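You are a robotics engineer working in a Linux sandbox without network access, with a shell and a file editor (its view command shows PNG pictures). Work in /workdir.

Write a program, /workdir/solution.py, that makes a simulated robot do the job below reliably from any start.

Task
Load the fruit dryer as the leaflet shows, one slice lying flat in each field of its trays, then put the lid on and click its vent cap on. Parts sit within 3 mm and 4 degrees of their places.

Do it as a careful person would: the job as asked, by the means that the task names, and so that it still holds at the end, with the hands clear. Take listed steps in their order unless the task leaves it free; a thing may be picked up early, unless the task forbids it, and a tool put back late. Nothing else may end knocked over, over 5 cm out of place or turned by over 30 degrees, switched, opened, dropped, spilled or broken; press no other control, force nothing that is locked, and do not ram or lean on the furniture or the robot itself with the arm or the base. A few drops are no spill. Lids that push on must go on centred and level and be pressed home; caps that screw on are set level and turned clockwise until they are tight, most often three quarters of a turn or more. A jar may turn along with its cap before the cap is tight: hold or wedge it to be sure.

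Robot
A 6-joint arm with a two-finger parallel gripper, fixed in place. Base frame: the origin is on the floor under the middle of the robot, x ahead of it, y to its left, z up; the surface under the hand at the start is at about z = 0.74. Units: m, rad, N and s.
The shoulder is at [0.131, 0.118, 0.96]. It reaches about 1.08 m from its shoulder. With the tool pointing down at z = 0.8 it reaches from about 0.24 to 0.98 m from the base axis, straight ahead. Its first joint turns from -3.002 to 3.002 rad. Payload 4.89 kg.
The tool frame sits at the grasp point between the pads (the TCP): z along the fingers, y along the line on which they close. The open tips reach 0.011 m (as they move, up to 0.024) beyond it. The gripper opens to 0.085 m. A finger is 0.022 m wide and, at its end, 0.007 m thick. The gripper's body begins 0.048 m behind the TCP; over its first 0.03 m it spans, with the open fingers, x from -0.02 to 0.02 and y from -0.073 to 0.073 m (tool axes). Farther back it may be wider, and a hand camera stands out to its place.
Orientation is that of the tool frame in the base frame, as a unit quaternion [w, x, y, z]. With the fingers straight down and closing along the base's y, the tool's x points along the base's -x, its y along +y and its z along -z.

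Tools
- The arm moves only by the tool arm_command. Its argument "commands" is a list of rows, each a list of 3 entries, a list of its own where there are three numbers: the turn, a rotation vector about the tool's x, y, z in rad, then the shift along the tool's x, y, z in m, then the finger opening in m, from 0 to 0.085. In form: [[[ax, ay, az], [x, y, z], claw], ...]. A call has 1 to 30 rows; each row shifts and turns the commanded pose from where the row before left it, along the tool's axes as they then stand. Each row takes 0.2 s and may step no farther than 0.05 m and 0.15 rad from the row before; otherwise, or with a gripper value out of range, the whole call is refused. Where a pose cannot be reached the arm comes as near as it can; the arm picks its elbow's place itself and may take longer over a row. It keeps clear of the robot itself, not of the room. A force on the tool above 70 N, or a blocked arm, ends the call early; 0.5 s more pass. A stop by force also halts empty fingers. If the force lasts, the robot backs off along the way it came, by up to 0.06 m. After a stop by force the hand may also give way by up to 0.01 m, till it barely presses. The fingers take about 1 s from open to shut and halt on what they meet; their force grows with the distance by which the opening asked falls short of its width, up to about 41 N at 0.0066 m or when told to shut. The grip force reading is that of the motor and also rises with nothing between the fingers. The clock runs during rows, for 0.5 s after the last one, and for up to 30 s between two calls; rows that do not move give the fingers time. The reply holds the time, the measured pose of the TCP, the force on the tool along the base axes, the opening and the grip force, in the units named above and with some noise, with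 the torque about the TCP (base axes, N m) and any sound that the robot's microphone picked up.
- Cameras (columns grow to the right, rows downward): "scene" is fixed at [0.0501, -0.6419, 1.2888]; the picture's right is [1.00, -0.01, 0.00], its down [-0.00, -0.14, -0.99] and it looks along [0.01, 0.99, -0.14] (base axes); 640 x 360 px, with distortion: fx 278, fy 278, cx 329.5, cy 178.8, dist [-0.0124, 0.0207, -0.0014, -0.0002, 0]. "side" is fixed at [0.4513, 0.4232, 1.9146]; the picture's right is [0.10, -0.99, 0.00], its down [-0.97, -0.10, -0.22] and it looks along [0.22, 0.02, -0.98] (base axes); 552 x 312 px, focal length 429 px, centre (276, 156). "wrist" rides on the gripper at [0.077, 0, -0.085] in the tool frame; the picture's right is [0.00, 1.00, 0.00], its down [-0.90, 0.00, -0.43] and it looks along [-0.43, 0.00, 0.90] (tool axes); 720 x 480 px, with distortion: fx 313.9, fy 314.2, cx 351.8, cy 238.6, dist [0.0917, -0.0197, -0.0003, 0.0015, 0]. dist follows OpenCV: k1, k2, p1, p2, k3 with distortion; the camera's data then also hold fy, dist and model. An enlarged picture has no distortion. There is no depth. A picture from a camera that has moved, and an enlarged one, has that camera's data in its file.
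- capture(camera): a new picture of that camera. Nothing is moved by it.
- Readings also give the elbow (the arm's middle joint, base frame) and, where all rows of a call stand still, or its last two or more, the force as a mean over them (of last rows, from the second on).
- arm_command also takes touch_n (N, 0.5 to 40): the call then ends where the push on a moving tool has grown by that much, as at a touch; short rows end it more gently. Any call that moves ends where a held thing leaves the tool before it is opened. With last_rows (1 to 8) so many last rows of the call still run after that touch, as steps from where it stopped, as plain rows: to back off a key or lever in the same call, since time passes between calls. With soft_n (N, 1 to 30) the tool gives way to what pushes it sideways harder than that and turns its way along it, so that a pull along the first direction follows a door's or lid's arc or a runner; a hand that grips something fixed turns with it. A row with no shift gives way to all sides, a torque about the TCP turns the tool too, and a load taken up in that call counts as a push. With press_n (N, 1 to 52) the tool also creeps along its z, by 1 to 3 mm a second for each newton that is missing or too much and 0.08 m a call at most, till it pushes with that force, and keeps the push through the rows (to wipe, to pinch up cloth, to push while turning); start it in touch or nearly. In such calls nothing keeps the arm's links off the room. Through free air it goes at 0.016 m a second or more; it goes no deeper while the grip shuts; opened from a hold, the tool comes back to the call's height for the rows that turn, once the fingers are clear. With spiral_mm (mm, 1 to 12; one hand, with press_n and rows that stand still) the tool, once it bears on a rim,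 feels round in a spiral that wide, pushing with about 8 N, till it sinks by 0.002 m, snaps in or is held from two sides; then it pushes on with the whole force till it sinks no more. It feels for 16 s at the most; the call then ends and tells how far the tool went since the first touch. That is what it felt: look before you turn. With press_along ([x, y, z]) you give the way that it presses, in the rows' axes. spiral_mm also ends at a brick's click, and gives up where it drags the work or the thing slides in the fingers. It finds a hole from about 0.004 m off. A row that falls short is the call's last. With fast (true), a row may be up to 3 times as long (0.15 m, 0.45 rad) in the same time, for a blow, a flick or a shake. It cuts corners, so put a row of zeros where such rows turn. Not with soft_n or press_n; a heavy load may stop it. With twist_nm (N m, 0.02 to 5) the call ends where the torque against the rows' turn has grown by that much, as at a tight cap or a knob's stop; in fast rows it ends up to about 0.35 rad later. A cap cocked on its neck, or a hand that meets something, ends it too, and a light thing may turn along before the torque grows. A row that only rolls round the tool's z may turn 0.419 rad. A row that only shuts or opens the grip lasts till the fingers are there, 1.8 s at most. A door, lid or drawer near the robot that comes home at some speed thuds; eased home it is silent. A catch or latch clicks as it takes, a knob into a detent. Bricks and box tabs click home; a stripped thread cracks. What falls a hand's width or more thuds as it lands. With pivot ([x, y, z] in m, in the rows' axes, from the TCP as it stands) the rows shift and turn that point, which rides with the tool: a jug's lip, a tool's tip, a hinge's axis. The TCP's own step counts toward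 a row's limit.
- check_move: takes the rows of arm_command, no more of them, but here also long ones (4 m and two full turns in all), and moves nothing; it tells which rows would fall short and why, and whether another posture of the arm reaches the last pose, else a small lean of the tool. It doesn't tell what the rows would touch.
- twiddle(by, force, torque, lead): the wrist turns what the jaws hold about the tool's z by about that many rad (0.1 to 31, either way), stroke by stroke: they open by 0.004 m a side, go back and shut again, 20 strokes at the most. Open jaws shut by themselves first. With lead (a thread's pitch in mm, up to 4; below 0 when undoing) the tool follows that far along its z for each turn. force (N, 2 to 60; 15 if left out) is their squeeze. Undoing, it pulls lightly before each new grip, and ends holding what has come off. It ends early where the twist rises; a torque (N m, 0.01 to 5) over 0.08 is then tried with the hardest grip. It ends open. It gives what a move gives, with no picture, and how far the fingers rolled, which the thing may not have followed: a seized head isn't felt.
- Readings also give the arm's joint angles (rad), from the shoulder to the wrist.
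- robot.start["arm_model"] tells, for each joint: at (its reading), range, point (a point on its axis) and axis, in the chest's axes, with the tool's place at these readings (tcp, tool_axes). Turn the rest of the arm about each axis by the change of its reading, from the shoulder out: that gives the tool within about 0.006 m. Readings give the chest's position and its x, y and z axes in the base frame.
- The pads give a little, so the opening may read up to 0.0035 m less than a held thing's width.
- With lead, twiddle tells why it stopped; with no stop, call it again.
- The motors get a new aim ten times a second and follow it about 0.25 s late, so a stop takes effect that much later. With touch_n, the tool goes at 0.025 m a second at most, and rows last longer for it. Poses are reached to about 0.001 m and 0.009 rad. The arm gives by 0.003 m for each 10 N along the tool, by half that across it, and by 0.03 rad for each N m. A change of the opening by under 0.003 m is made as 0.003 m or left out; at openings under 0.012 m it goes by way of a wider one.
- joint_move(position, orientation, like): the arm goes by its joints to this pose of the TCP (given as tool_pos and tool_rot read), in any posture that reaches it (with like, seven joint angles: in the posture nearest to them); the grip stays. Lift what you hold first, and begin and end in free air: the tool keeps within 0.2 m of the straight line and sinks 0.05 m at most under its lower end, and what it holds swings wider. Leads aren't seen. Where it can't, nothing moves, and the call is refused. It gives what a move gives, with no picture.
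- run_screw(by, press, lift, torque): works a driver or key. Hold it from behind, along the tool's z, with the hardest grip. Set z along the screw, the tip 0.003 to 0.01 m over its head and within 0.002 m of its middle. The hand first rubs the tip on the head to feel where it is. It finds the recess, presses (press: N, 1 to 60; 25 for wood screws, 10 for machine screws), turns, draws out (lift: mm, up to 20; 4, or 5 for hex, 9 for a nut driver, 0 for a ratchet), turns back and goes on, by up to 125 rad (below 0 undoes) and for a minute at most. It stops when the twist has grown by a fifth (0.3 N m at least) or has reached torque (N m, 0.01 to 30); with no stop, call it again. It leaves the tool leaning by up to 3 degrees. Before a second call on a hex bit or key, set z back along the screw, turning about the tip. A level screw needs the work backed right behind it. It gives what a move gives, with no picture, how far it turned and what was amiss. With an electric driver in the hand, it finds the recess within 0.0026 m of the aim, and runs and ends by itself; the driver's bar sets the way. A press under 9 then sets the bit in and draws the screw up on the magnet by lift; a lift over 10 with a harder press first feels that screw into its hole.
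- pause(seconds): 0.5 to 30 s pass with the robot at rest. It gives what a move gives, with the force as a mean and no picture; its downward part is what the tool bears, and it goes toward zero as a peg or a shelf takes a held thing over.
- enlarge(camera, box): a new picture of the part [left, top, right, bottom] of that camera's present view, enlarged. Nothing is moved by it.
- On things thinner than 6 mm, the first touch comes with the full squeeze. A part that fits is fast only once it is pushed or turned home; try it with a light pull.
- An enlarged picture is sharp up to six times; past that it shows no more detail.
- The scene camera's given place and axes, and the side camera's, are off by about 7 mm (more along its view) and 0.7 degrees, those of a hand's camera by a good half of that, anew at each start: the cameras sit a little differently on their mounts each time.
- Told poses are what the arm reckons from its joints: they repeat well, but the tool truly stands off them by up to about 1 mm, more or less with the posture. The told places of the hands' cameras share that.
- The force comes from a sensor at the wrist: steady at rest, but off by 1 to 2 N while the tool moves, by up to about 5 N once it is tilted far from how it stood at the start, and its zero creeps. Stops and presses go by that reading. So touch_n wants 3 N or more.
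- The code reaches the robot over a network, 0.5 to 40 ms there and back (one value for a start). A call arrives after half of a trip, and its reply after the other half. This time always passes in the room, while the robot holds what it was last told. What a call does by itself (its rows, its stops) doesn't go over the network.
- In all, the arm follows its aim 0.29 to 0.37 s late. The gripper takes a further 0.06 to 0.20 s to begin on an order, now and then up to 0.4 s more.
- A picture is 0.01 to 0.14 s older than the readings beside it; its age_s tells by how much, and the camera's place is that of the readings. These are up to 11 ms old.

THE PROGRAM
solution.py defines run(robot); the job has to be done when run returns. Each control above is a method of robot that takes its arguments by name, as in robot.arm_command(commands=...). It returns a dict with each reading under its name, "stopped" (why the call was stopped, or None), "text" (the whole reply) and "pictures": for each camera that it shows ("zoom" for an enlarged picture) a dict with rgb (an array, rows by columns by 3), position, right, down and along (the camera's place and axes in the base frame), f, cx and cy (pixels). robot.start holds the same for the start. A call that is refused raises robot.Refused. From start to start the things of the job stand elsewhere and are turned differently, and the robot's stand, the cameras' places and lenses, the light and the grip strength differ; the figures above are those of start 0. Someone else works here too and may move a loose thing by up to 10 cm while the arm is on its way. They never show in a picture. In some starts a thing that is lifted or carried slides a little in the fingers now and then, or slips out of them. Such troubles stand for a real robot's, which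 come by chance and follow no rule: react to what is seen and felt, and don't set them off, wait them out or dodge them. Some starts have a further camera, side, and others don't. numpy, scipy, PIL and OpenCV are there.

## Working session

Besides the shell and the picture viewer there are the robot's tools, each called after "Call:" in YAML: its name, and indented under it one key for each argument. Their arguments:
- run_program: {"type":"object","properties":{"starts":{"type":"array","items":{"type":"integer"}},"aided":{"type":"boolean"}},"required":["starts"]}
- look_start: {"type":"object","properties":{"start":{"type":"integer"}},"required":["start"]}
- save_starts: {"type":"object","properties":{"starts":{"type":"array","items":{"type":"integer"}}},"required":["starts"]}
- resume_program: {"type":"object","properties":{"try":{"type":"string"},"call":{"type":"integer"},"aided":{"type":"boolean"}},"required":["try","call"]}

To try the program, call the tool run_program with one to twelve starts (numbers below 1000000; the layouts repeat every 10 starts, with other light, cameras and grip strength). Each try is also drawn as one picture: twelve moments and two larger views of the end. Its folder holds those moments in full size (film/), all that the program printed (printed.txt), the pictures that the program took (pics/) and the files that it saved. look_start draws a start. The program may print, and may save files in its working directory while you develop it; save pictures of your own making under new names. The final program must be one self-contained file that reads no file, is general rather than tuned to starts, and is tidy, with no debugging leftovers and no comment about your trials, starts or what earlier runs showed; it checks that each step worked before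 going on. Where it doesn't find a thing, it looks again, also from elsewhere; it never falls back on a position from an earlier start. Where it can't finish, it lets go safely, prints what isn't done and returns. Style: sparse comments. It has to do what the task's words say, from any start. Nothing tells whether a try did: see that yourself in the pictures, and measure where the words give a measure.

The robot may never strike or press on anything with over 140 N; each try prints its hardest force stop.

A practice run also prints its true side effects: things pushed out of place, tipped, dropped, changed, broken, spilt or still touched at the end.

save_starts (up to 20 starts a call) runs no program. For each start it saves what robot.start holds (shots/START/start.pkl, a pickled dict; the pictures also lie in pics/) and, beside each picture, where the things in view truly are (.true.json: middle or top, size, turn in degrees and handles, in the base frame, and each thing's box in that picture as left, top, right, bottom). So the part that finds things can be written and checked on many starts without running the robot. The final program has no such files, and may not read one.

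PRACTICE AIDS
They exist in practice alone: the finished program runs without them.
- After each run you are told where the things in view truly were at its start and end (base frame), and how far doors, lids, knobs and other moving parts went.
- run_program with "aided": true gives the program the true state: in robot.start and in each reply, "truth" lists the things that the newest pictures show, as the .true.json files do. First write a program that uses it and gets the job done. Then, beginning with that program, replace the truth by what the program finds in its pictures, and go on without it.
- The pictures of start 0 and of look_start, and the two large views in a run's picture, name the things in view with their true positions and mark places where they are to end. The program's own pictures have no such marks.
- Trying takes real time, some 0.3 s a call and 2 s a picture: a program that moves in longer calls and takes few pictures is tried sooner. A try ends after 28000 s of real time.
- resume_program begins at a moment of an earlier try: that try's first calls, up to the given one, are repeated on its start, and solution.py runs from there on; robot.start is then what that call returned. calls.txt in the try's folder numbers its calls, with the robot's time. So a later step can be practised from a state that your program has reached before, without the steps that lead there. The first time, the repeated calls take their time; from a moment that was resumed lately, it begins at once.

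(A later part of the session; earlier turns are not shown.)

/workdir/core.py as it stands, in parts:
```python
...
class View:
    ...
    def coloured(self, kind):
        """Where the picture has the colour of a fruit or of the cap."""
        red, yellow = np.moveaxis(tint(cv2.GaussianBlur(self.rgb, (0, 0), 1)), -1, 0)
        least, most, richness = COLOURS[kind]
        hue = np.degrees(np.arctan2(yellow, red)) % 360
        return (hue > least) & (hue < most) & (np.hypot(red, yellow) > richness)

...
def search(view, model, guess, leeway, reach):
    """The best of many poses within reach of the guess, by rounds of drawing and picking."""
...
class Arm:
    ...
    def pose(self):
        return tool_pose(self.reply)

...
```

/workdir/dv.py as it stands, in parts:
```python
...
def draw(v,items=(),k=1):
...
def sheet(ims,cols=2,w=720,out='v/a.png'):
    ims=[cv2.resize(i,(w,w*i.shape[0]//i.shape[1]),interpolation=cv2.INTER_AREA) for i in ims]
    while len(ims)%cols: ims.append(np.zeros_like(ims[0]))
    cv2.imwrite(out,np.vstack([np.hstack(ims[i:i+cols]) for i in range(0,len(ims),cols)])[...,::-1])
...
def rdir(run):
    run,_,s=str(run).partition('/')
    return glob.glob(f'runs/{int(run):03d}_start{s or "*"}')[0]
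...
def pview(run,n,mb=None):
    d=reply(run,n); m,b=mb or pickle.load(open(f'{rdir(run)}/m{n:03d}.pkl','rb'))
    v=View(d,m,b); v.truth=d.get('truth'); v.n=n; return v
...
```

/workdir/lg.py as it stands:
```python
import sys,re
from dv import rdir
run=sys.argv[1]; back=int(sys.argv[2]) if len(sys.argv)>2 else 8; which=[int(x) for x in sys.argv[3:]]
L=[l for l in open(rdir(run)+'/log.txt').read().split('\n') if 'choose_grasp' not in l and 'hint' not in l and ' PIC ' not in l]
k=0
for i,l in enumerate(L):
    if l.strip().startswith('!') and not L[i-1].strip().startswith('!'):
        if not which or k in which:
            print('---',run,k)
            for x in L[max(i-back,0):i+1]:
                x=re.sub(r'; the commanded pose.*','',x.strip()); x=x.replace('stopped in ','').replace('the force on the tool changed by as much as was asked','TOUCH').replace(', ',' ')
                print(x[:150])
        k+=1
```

Call:
run_program:
  starts: [0,3,4,8,9]
  aided: true

```text
start 0: the program ran to its end; ended at 527 s after 264 calls; force stops 0; side effects: none; picture: runs/018_start0/film.png
truly, at the start (base frame, m): fruit dryer base middle [0.765, 0.45, 0.771], turned -95.0 degrees; drying tray middle [0.564, 0.706, 0.756], turned -89.0 degrees; pineapple ring middle [0.793, 0.259, 0.757], turned -91.0 degrees; pineapple ring middle [0.708, 0.176, 0.757], turned -24.0 degrees; pineapple ring middle [0.54, 0.094, 0.757], turned 43.0 degrees; pineapple ring middle [0.792, 0.091, 0.757], turned 110.0 degrees; pineapple ring middle [0.625, 0.261, 0.757], turned 177.0 degrees; pineapple ring middle [0.54, 0.178, 0.757], turned -116.0 degrees; drying tray middle [0.763, 0.716, 0.756], turned -89.0 degrees; orange slice middle [0.708, 0.092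, 0.757], turned -91.0 degrees; orange slice middle [0.541, 0.262, 0.757], turned -24.0 degrees; orange slice middle [0.792, 0.175, 0.757], turned 43.0 degrees; kiwi slice middle [0.709, 0.26, 0.757], turned 110.0 degrees; kiwi slice middle [0.624, 0.093, 0.757], turned 177.0 degrees; kiwi slice middle [0.624, 0.177, 0.757], turned -116.0 degrees; dryer lid middle [0.568, 0.44, 0.758], turned -90.0 degrees
truly, at the end (base frame, m): fruit dryer base middle [0.765, 0.45, 0.771], turned -95.0 degrees; drying tray middle [0.77, 0.45, 0.814], turned -95.0 degrees; pineapple ring middle [0.802, 0.373, 0.812], turned -105.0 degrees; pineapple ring middle [0.732, 0.453, 0.812], turned -9.0 degrees; pineapple ring middle [0.815, 0.521, 0.812], turned 44.0 degrees; pineapple ring middle [0.724, 0.38, 0.812], turned 125.0 degrees; pineapple ring middle [0.809, 0.446, 0.812], turned -140.0 degrees; pineapple ring middle [0.739, 0.528, 0.812], turned -96.0 degrees; drying tray middle [0.77, 0.45, 0.842], turned -95.0 degrees; orange slice middle [0.809, 0.447, 0.84], turned -88.0 degrees; orange slice middle [0.816, 0.52, 0.84], turned -24.0 degrees; orange slice middle [0.802, 0.373, 0.84], turned 43.0 degrees; kiwi slice middle [0.725, 0.38, 0.84], turned 111.0 degrees; kiwi slice middle [0.739, 0.527, 0.84], turned 177.0 degrees; kiwi slice middle [0.732, 0.453, 0.84], turned -115.0 degrees; dryer lid middle [0.77, 0.451, 0.872], turned -95.0 degrees
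The dryer is loaded and closed.
calls {'pic': 84, 'call': 264} real 850 cpu 36

start 3: the program ran to its end; ended at 1199 s after 595 calls; force stops 0; side effects: none; picture: runs/018_start3/film.png
truly, at the start (base frame, m): fruit dryer base middle [0.761, 0.44, 0.771], turned -90.0 degrees; drying tray middle [0.585, 0.72, 0.756], turned -91.0 degrees; pineapple ring middle [0.761, 0.258, 0.757], turned -90.0 degrees; pineapple ring middle [0.676, 0.174, 0.757], turned -23.0 degrees; pineapple ring middle [0.508, 0.09, 0.757], turned 44.0 degrees; pineapple ring middle [0.76, 0.09, 0.757], turned 111.0 degrees; pineapple ring middle [0.593, 0.258, 0.757], turned 178.0 degrees; pineapple ring middle [0.508, 0.174, 0.757], turned -115.0 degrees; drying tray middle [0.778, 0.713, 0.756], turned -84.0 degrees; orange slice middle [0.676, 0.09, 0.757], turned -90.0 degrees; orange slice middle [0.509, 0.258, 0.757], turned -23.0 degrees; orange slice middle [0.76, 0.174, 0.757], turned 44.0 degrees; kiwi slice middle [0.677, 0.258, 0.757], turned 111.0 degrees; kiwi slice middle [0.592, 0.09, 0.757], turned 178.0 degrees; kiwi slice middle [0.592, 0.174, 0.757], turned -115.0 degrees; dryer lid middle [0.57, 0.441, 0.758], turned -89.0 degrees
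truly, at the end (base frame, m): fruit dryer base middle [0.761, 0.44, 0.771], turned -90.0 degrees; drying tray middle [0.764, 0.44, 0.814], turned -90.0 degrees; pineapple ring middle [0.761, 0.259, 0.757], turned 21.0 degrees; pineapple ring middle [0.726, 0.441, 0.812], turned 43.0 degrees; pineapple ring middle [0.804, 0.514, 0.812], turned 44.0 degrees; pineapple ring middle [0.803, 0.367, 0.812], turned 102.0 degrees; pineapple ring middle [0.804, 0.441, 0.812], turned 178.0 degrees; pineapple ring middle [0.727, 0.514, 0.812], turned -115.0 degrees; drying tray middle [0.778, 0.713, 0.756], turned -84.0 degrees; orange slice middle [0.681, 0.089, 0.757], turned -91.0 degrees; orange slice middle [0.516, 0.26, 0.757], turned -24.0 degrees; orange slice middle [0.766, 0.172, 0.757], turned 43.0 degrees; kiwi slice middle [0.684, 0.257, 0.757], turned 110.0 degrees; kiwi slice middle [0.597, 0.091, 0.757], turned 177.0 degrees; kiwi slice middle [0.598, 0.175, 0.757], turned -116.0 degrees; dryer lid middle [0.57, 0.441, 0.758], turned -89.0 degrees
Looking again: the pineapple does not lie in the fingers as it should
Looking again: the fingers missed the pineapple
Looking again: the pineapple does not lie in the fingers as it should
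Looking again: the fingers missed the pineapple
Looking again: the fingers missed the pineapple
Looking again: the fingers missed the pineapple
Looking again: the fingers missed the pineapple
Looking again: the fingers missed the pineapple
Not done: fill it, set the second tray, fill it, put the lid on, put the cap on, click the cap home
calls {'pic': 187, 'call': 595} real 1674 cpu 194

start 4: the program ran to its end; ended at 603 s after 305 calls; force stops 0; side effects: none; picture: runs/018_start4/film.png
truly, at the start (base frame, m): fruit dryer base middle [0.767, 0.432, 0.771], turned -86.0 degrees; drying tray middle [0.565, 0.716, 0.756], turned -90.0 degrees; pineapple ring middle [0.798, 0.245, 0.757], turned -90.0 degrees; pineapple ring middle [0.714, 0.161, 0.757], turned -23.0 degrees; pineapple ring middle [0.545, 0.079, 0.757], turned 44.0 degrees; pineapple ring middle [0.797, 0.077, 0.757], turned 111.0 degrees; pineapple ring middle [0.63, 0.246, 0.757], turned 178.0 degrees; pineapple ring middle [0.546, 0.163, 0.757], turned -115.0 degrees; drying tray middle [0.768, 0.692, 0.756], turned -92.0 degrees; orange slice middle [0.713, 0.077, 0.757], turned -90.0 degrees; orange slice middle [0.546, 0.247, 0.757], turned -23.0 degrees; orange slice middle [0.798, 0.161, 0.757], turned 44.0 degrees; kiwi slice middle [0.714, 0.245, 0.757], turned 111.0 degrees; kiwi slice middle [0.629, 0.078, 0.757], turned 178.0 degrees; kiwi slice middle [0.63, 0.162, 0.757], turned -115.0 degrees; dryer lid middle [0.568, 0.445, 0.758], turned -91.0 degrees
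truly, at the end (base frame, m): fruit dryer base middle [0.767, 0.432, 0.771], turned -86.0 degrees; drying tray middle [0.772, 0.432, 0.814], turned -86.0 degrees; pineapple ring middle [0.739, 0.355, 0.812], turned -90.0 degrees; pineapple ring middle [0.732, 0.429, 0.812], turned 20.0 degrees; pineapple ring middle [0.805, 0.51, 0.812], turned 40.0 degrees; pineapple ring middle [0.816, 0.362, 0.812], turned 111.0 degrees; pineapple ring middle [0.811, 0.436, 0.812], turned -140.0 degrees; pineapple ring middle [0.728, 0.503, 0.812], turned -115.0 degrees; drying tray middle [0.772, 0.431, 0.842], turned -86.0 degrees; orange slice middle [0.813, 0.434, 0.84], turned -84.0 degrees; orange slice middle [0.806, 0.51, 0.84], turned -17.0 degrees; orange slice middle [0.817, 0.361, 0.84], turned 50.0 degrees; kiwi slice middle [0.738, 0.354, 0.84], turned 103.0 degrees; kiwi slice middle [0.728, 0.503, 0.84], turned -176.0 degrees; kiwi slice middle [0.734, 0.429, 0.84], turned -109.0 degrees; dryer lid middle [0.772, 0.431, 0.872], turned -86.0 degrees
Looking again: the tray does not lie in the fingers as it should
Looking again: the tray does not lie in the fingers as it should
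The dryer is loaded and closed.
calls {'pic': 99, 'call': 305} real 993 cpu 58

start 8: the program ran to its end; ended at 638 s after 311 calls; force stops 0; side effects: none; picture: runs/018_start8/film.png
truly, at the start (base frame, m): fruit dryer base middle [0.761, 0.429, 0.771], turned -89.0 degrees; drying tray middle [0.577, 0.713, 0.756], turned -89.0 degrees; pineapple ring middle [0.761, 0.25, 0.757], turned -87.0 degrees; pineapple ring middle [0.681, 0.162, 0.757], turned -20.0 degrees; pineapple ring middle [0.517, 0.071, 0.757], turned 47.0 degrees; pineapple ring middle [0.769, 0.082, 0.757], turned 114.0 degrees; pineapple ring middle [0.593, 0.242, 0.757], turned -179.0 degrees; pineapple ring middle [0.513, 0.155, 0.757], turned -112.0 degrees; drying tray middle [0.777, 0.7, 0.756], turned -83.0 degrees; orange slice middle [0.685, 0.078, 0.757], turned -87.0 degrees; orange slice middle [0.51, 0.239, 0.757], turned -20.0 degrees; orange slice middle [0.765, 0.166, 0.757], turned 47.0 degrees; kiwi slice middle [0.677, 0.246, 0.757], turned 114.0 degrees; kiwi slice middle [0.601, 0.074, 0.757], turned -179.0 degrees; kiwi slice middle [0.597, 0.158, 0.757], turned -112.0 degrees; dryer lid middle [0.56, 0.449, 0.758], turned -89.0 degrees
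truly, at the end (base frame, m): fruit dryer base middle [0.761, 0.429, 0.771], turned -89.0 degrees; drying tray middle [0.766, 0.43, 0.814], turned -89.0 degrees; pineapple ring middle [0.728, 0.355, 0.812], turned -106.0 degrees; pineapple ring middle [0.727, 0.429, 0.812], turned -25.0 degrees; pineapple ring middle [0.803, 0.505, 0.812], turned 47.0 degrees; pineapple ring middle [0.807, 0.357, 0.812], turned 110.0 degrees; pineapple ring middle [0.806, 0.431, 0.812], turned 120.0 degrees; pineapple ring middle [0.726, 0.504, 0.812], turned -113.0 degrees; drying tray middle [0.766, 0.43, 0.842], turned -89.0 degrees; orange slice middle [0.806, 0.431, 0.84], turned -81.0 degrees; orange slice middle [0.805, 0.505, 0.84], turned -13.0 degrees; orange slice middle [0.807, 0.357, 0.84], turned 53.0 degrees; kiwi slice middle [0.728, 0.356, 0.84], turned 120.0 degrees; kiwi slice middle [0.726, 0.503, 0.84], turned -172.0 degrees; kiwi slice middle [0.727, 0.429, 0.84], turned -106.0 degrees; dryer lid middle [0.766, 0.429, 0.872], turned -89.0 degrees
Looking again: the pineapple is not where it was
Looking again: the tray does not lie in the fingers as it should
The dryer is loaded and closed.
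calls {'pic': 101, 'call': 311} real 1082 cpu 63

start 9: the program ran to its end; ended at 543 s after 270 calls; force stops 0; side effects: none; picture: runs/018_start9/film.png
truly, at the start (base frame, m): fruit dryer base middle [0.763, 0.455, 0.771], turned -90.0 degrees; drying tray middle [0.555, 0.718, 0.756], turned -92.0 degrees; pineapple ring middle [0.777, 0.241, 0.757], turned -93.0 degrees; pineapple ring middle [0.689, 0.161, 0.757], turned -26.0 degrees; pineapple ring middle [0.517, 0.086, 0.757], turned 41.0 degrees; pineapple ring middle [0.768, 0.073, 0.757], turned 108.0 degrees; pineapple ring middle [0.609, 0.249, 0.757], turned 175.0 degrees; pineapple ring middle [0.521, 0.17, 0.757], turned -118.0 degrees; drying tray middle [0.767, 0.71, 0.756], turned -90.0 degrees; orange slice middle [0.684, 0.077, 0.757], turned -93.0 degrees; orange slice middle [0.525, 0.254, 0.757], turned -26.0 degrees; orange slice middle [0.773, 0.157, 0.757], turned 41.0 degrees; kiwi slice middle [0.693, 0.245, 0.757], turned 108.0 degrees; kiwi slice middle [0.6, 0.081, 0.757], turned 175.0 degrees; kiwi slice middle [0.605, 0.165, 0.757], turned -118.0 degrees; dryer lid middle [0.565, 0.439, 0.758], turned -97.0 degrees
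truly, at the end (base frame, m): fruit dryer base middle [0.763, 0.455, 0.771], turned -90.0 degrees; drying tray middle [0.767, 0.455, 0.814], turned -90.0 degrees; pineapple ring middle [0.806, 0.381, 0.812], turned -92.0 degrees; pineapple ring middle [0.727, 0.456, 0.812], turned -27.0 degrees; pineapple ring middle [0.807, 0.53, 0.812], turned 36.0 degrees; pineapple ring middle [0.727, 0.382, 0.812], turned 108.0 degrees; pineapple ring middle [0.807, 0.455, 0.812], turned 80.0 degrees; pineapple ring middle [0.728, 0.531, 0.812], turned -118.0 degrees; drying tray middle [0.768, 0.455, 0.842], turned -90.0 degrees; orange slice middle [0.807, 0.456, 0.84], turned -93.0 degrees; orange slice middle [0.806, 0.53, 0.84], turned -26.0 degrees; orange slice middle [0.807, 0.381, 0.84], turned 37.0 degrees; kiwi slice middle [0.727, 0.381, 0.84], turned 108.0 degrees; kiwi slice middle [0.728, 0.53, 0.84], turned 175.0 degrees; kiwi slice middle [0.728, 0.456, 0.84], turned -118.0 degrees; dryer lid middle [0.768, 0.455, 0.872], turned -90.0 degrees
The dryer is loaded and closed.
calls {'pic': 85, 'call': 270} real 909 cpu 37
```

```bash
cd /workdir && cat > hl.py <<'E'
import sys,re
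from dv import rdir
pat=sys.argv[2] if len(sys.argv)>2 else 'HUNT|^! |> nudge|> pick_up|> put_back|heard|left the tool'
last=''
for l in open(rdir(sys.argv[1])+'/log.txt'):
    l=l.strip()
    if re.search(pat,l) and not (l.startswith('!') and last.startswith('!')):
        print(re.sub(r'; the commanded pose.*','',l).replace(', ',' ').replace('the force on the tool changed by as much as was asked','TOUCH')[:int(sys.argv[3]) if len(sys.argv)>3 else 230])
    last=l
E
python hl.py 18/3 | head -32; echo; python lg.py 18/4 7 0 1; python lg.py 18/8 7; python hl.py 18/4 HUNT;  python hl.py 18/8 HUNT
```

```text
#89 t170.5 n22 [0.6911 0.2571 0.8289] F [0.2 0.0 0.1] w 0.0552 0.0 stopped in row 11: the held thing left the tool
! check_hold Mishap('the pineapple does not lie in the fingers as it should')
HUNT pineapple [36 37 38 39] [0.6961 0.2402 0.7577 y-8.9 t8.7] True marks [[0.88 0.78 0.67 0.91] [0.96 0.87 0.8 0.98]] truth (0.0024 (0.6960 0.2400 0.7650) 17) cpu 5
> pick_up  pineapple [0.6961 0.2402 0.7577 y-8.9 t8.7]
! pick_up Mishap('the fingers missed the pineapple')
HUNT pineapple [41 42 43 44] [0.6557 0.1576 0.7520 y-109.4 t7.7] True marks [[0.84 0.88 0.83 0.93] [0.92 0.95 0.89 0.38]] truth (0.0003 (0.6560 0.1580 0.7570) 0) cpu 5
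> pick_up  pineapple [0.6557 0.1576 0.7520 y-109.4 t7.7]
> put_back
#124 t228.5 n4 [0.6625 0.1643 0.8009] F [0.0 -0.7 0.1] w 0.0552 0.0 stopped in row 3: the held thing left the tool
HUNT pineapple [47 48 49 50] [0.6552 0.1570 0.7520 y54.3 t4.8] True marks [[0.85 0.89 0.84 0.92] [0.9 0.95 0.9 0.7]] truth (0.0002 (0.6550 0.1570 0.7570) 0) cpu 5
#172 t322.2 n13 [0.7296 0.3519 0.8635] F [0.5 -0.4 -0.1] w 0.0548 0.2 stopped in row 12: the held thing left the tool
! check_hold Mishap('the pineapple does not lie in the fingers as it should')
HUNT pineapple [64 65 66 67] [0.7497 0.2883 0.7518 y-25.7 t7.1] True marks [[0.85 0.87 0.49 0.93] [0.93 0.93 0.4 1.0]] truth (0.0009 (0.7500 0.2890 0.7570) 0) cpu 5
> pick_up  pineapple [0.7497 0.2883 0.7518 y-25.7 t7.1]
! pick_up Mishap('the fingers missed the pineapple')
HUNT pineapple [69 70 71 72] [0.7498 0.2887 0.7517 y166.7 t9.3] True marks [[0.84 0.88 0.81 0.92] [0.91 0.96 0.56 0.99]] truth (0.0008 (0.7490 0.2890 0.7570) 0) cpu 5
> pick_up  pineapple [0.7498 0.2887 0.7517 y166.7 t9.3]
! pick_up Mishap('the fingers missed the pineapple')
HUNT pineapple [74 75 76 77] [0.7502 0.2880 0.7522 y-134.3 t7.8] True marks [[0.85 0.86 0.76 0.92] [0.92 0.95 0.49 1.0]] truth (0.0013 (0.7500 0.2890 0.7570) 0) cpu 5
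> pick_up  pineapple [0.7502 0.2880 0.7522 y-134.3 t7.8]
! pick_up Mishap('the fingers missed the pineapple')
HUNT pineapple [79 80 81 82] [0.7518 0.2892 0.7518 y78.1 t6.6] True marks [[0.85 0.88 0.8 0.93] [0.91 0.94 0.68 1.0]] truth (0.0008 (0.7520 0.2890 0.7570) 0) cpu 5
> pick_up  pineapple [0.7518 0.2892 0.7518 y78.1 t6.6]
! pick_up Mishap('the fingers missed the pineapple')
HUNT pineapple [84 85 86 87] [0.7524 0.2883 0.7526 y-61.5 t8.3] True marks [[0.84 0.87 0.73 0.93] [0.92 0.95 0.49 0.99]] truth (0.0006 (0.7520 0.2880 0.7570) 0) cpu 6
> pick_up  pineapple [0.7524 0.2883 0.7526 y-61.5 t8.3]
! pick_up Mishap('the fingers missed the pineapple')
HUNT pineapple [89 90 91 92] [0.7542 0.2891 0.7522 y-163.4 t11.7] True marks [[0.85 0.87 0.81 0.92] [0.91 0.97 0.55 0.99]] truth (0.0005 (0.7530 0.2890 0.7570) 0) cpu 5
> pick_up  pineapple [0.7542 0.2891 0.7522 y-163.4 t11.7]
> put_back
HUNT pineapple [94 95 96 97] [0.7581 0.2884 0.7515 y-73.8 t11.8] True marks [[0.83 0.89 0.83 0.93] [0.91 0.96 0.78 0.99]] truth (0.0007 (0.7570 0.2880 0.7570) 0) cpu 5
> pick_up  pineapple [0.7581 0.2884 0.7515 y-73.8 t11.8]

--- 18/4 0
#131 t250.4 n3 [0.6175 0.692 0.8172] F [0.2 -0.6 0.9] w 0.0292 0.1
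#132 t253.4 n12 [0.6176 0.6923 0.7772] F [0.3 -0.4 0.3] w 0.0292 0.0
< lower  [0.6177 0.6924 0.7766 y-91.9 t180.0] 0.0000 = 0.0006
> close_on  tray [0.6177 0.6924 0.7411 y88.1 t0.0]
#133 t254.8 n1 [0.6174 0.6923 0.7773] F [-0.1 -0.2 0.7] w 0.0068 34.1
> check_hold
fit V46 1134 [0.6173 0.6924 0.7411 y88.1 t0.0] -> [0.6139 0.6932 0.7394 y87.9 t4.1] sup 0.41 sp 0.10
! check_hold Mishap('the tray does not lie in the fingers as it should')
--- 18/4 1
< holding = True
< check_hold = V54
< take = [0.6272 0.6898 0.7410 y88.2 t0.0]
> carry_to  [0.7715 0.4334 0.8271 y94.4 t0.0]
#161 t306.6 n16 [0.6271 0.6906 0.8845] F [-0.1 -0.3 0.1] w 0.0 27.0 row 6: the held thing left the tool
> check_hold
fit V55 1134 [0.6272 0.6900 0.8488 y88.2 t0.2] -> [0.6249 0.6840 0.8516 y86.7 t1.0] sup 0.43 sp 0.08
! check_hold Mishap('the tray does not lie in the fingers as it should')
--- 18/8 0
fit V27 84 [0.8091 0.5056 0.8080 y0.0 t0.0] -> [0.8121 0.5008 0.8080 y0.0 t0.0] sup 0.10 sp 0.36
fit V27 84 [0.7991 0.4956 0.8080 y0.0 t0.0] -> [0.7949 0.4972 0.8080 y0.0 t0.0] sup 0.07 sp 0.27
fit V27 84 [0.7911 0.4776 0.8080 y0.0 t0.0] -> [0.7927 0.4794 0.8079 y-0.0 t0.0] sup 0.01 sp 0.23
> lay  pineapple (0.0000 0.0390)
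> take  pineapple [0.5989 0.2406 0.7461 y0.0 t0.3] ((0.8053 0.0000) (0.5553 0.0000) (1.0553 0.0000))
#70 t138.9 n22 [0.598 0.2405 0.8179] F [0.5 -0.3 0.6] w 0.0706 0.0
fit V28 156 [0.5989 0.2406 0.7461 y0.0 t0.3] -> [0.6097 0.2392 0.7514 y0.0 t0.4] sup 0.08 sp 0.86
! take Mishap('the pineapple is not where it was')
--- 18/8 1
< holding = True
< check_hold = V52
< take = [0.5978 0.7102 0.7410 y96.9 t0.0]
> carry_to  [0.7665 0.4306 0.8270 y91.1 t0.0]
#150 t291.8 n20 [0.7169 0.5112 0.8838] F [-0.2 1.7 1.4] w 0.0 22.8 row 16: the held thing left the tool
> check_hold
fit V53 1134 [0.7173 0.5111 0.8485 y92.7 t0.5] -> [0.7240 0.5130 0.8482 y92.7 t3.7] sup 0.27 sp 0.09
! check_hold Mishap('the tray does not lie in the fingers as it should')
HUNT tray [47 48 49 50] [0.6976 0.7093 0.7389 y87.9 t0.9] True marks [[0.63 0.75 0.68 0.79] [0.0 0.0 0.0 0.0]] truth (0.0023 (0.6970 0.7070 0.7560) 0) cpu 11
HUNT tray [56 57 58 59] [0.6331 0.6887 0.7377 y86.6 t1.5] True marks [[0.73 0.79 0.42 0.85] [0.0 0.0 0.0 0.0]] truth (0.0021 (0.6330 0.6880 0.7560) 0) cpu 10
HUNT pineapple [29 30 31 32] [0.5809 0.2163 0.7523 y43.8 t6.3] True marks [[0.83 0.89 0.85 0.92] [0.9 0.96 0.91 0.84]] truth (0.0014 (0.5800 0.2150 0.7570) 0) cpu 5
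HUNT tray [54 55 56 57] [0.6900 0.6407 0.7867 y99.4 t23.1] True marks [[0.33 0.42 0.45 0.59] [0.0 0.0 0.0 0.0]] truth (0.0016 (0.6880 0.6460 0.8010) 23) cpu 10
HUNT tray [58 59 60 61] [0.5984 0.7111 0.7403 y97.6 t0.1] True marks [[0.74 0.78 0.38 0.85] [0.0 0.0 0.0 0.0]] truth (0.0020 (0.5970 0.7100 0.7560) 0) cpu 10
```

```bash
cd /workdir && cat > t19.py <<'E'
from dv import *
ims=[]
for n in (40,68,36,39,66,67):
    v=pview('18/3',n); im=draw(v); m=v.coloured('pineapple').astype(np.uint8)
    im[cv2.morphologyEx(m,cv2.MORPH_GRADIENT,np.ones((2,2)))>0]=(255,0,255); ims.append(im)
sheet(ims,cols=2,w=640)
E
python t19.py
```

```text
(no output)
```

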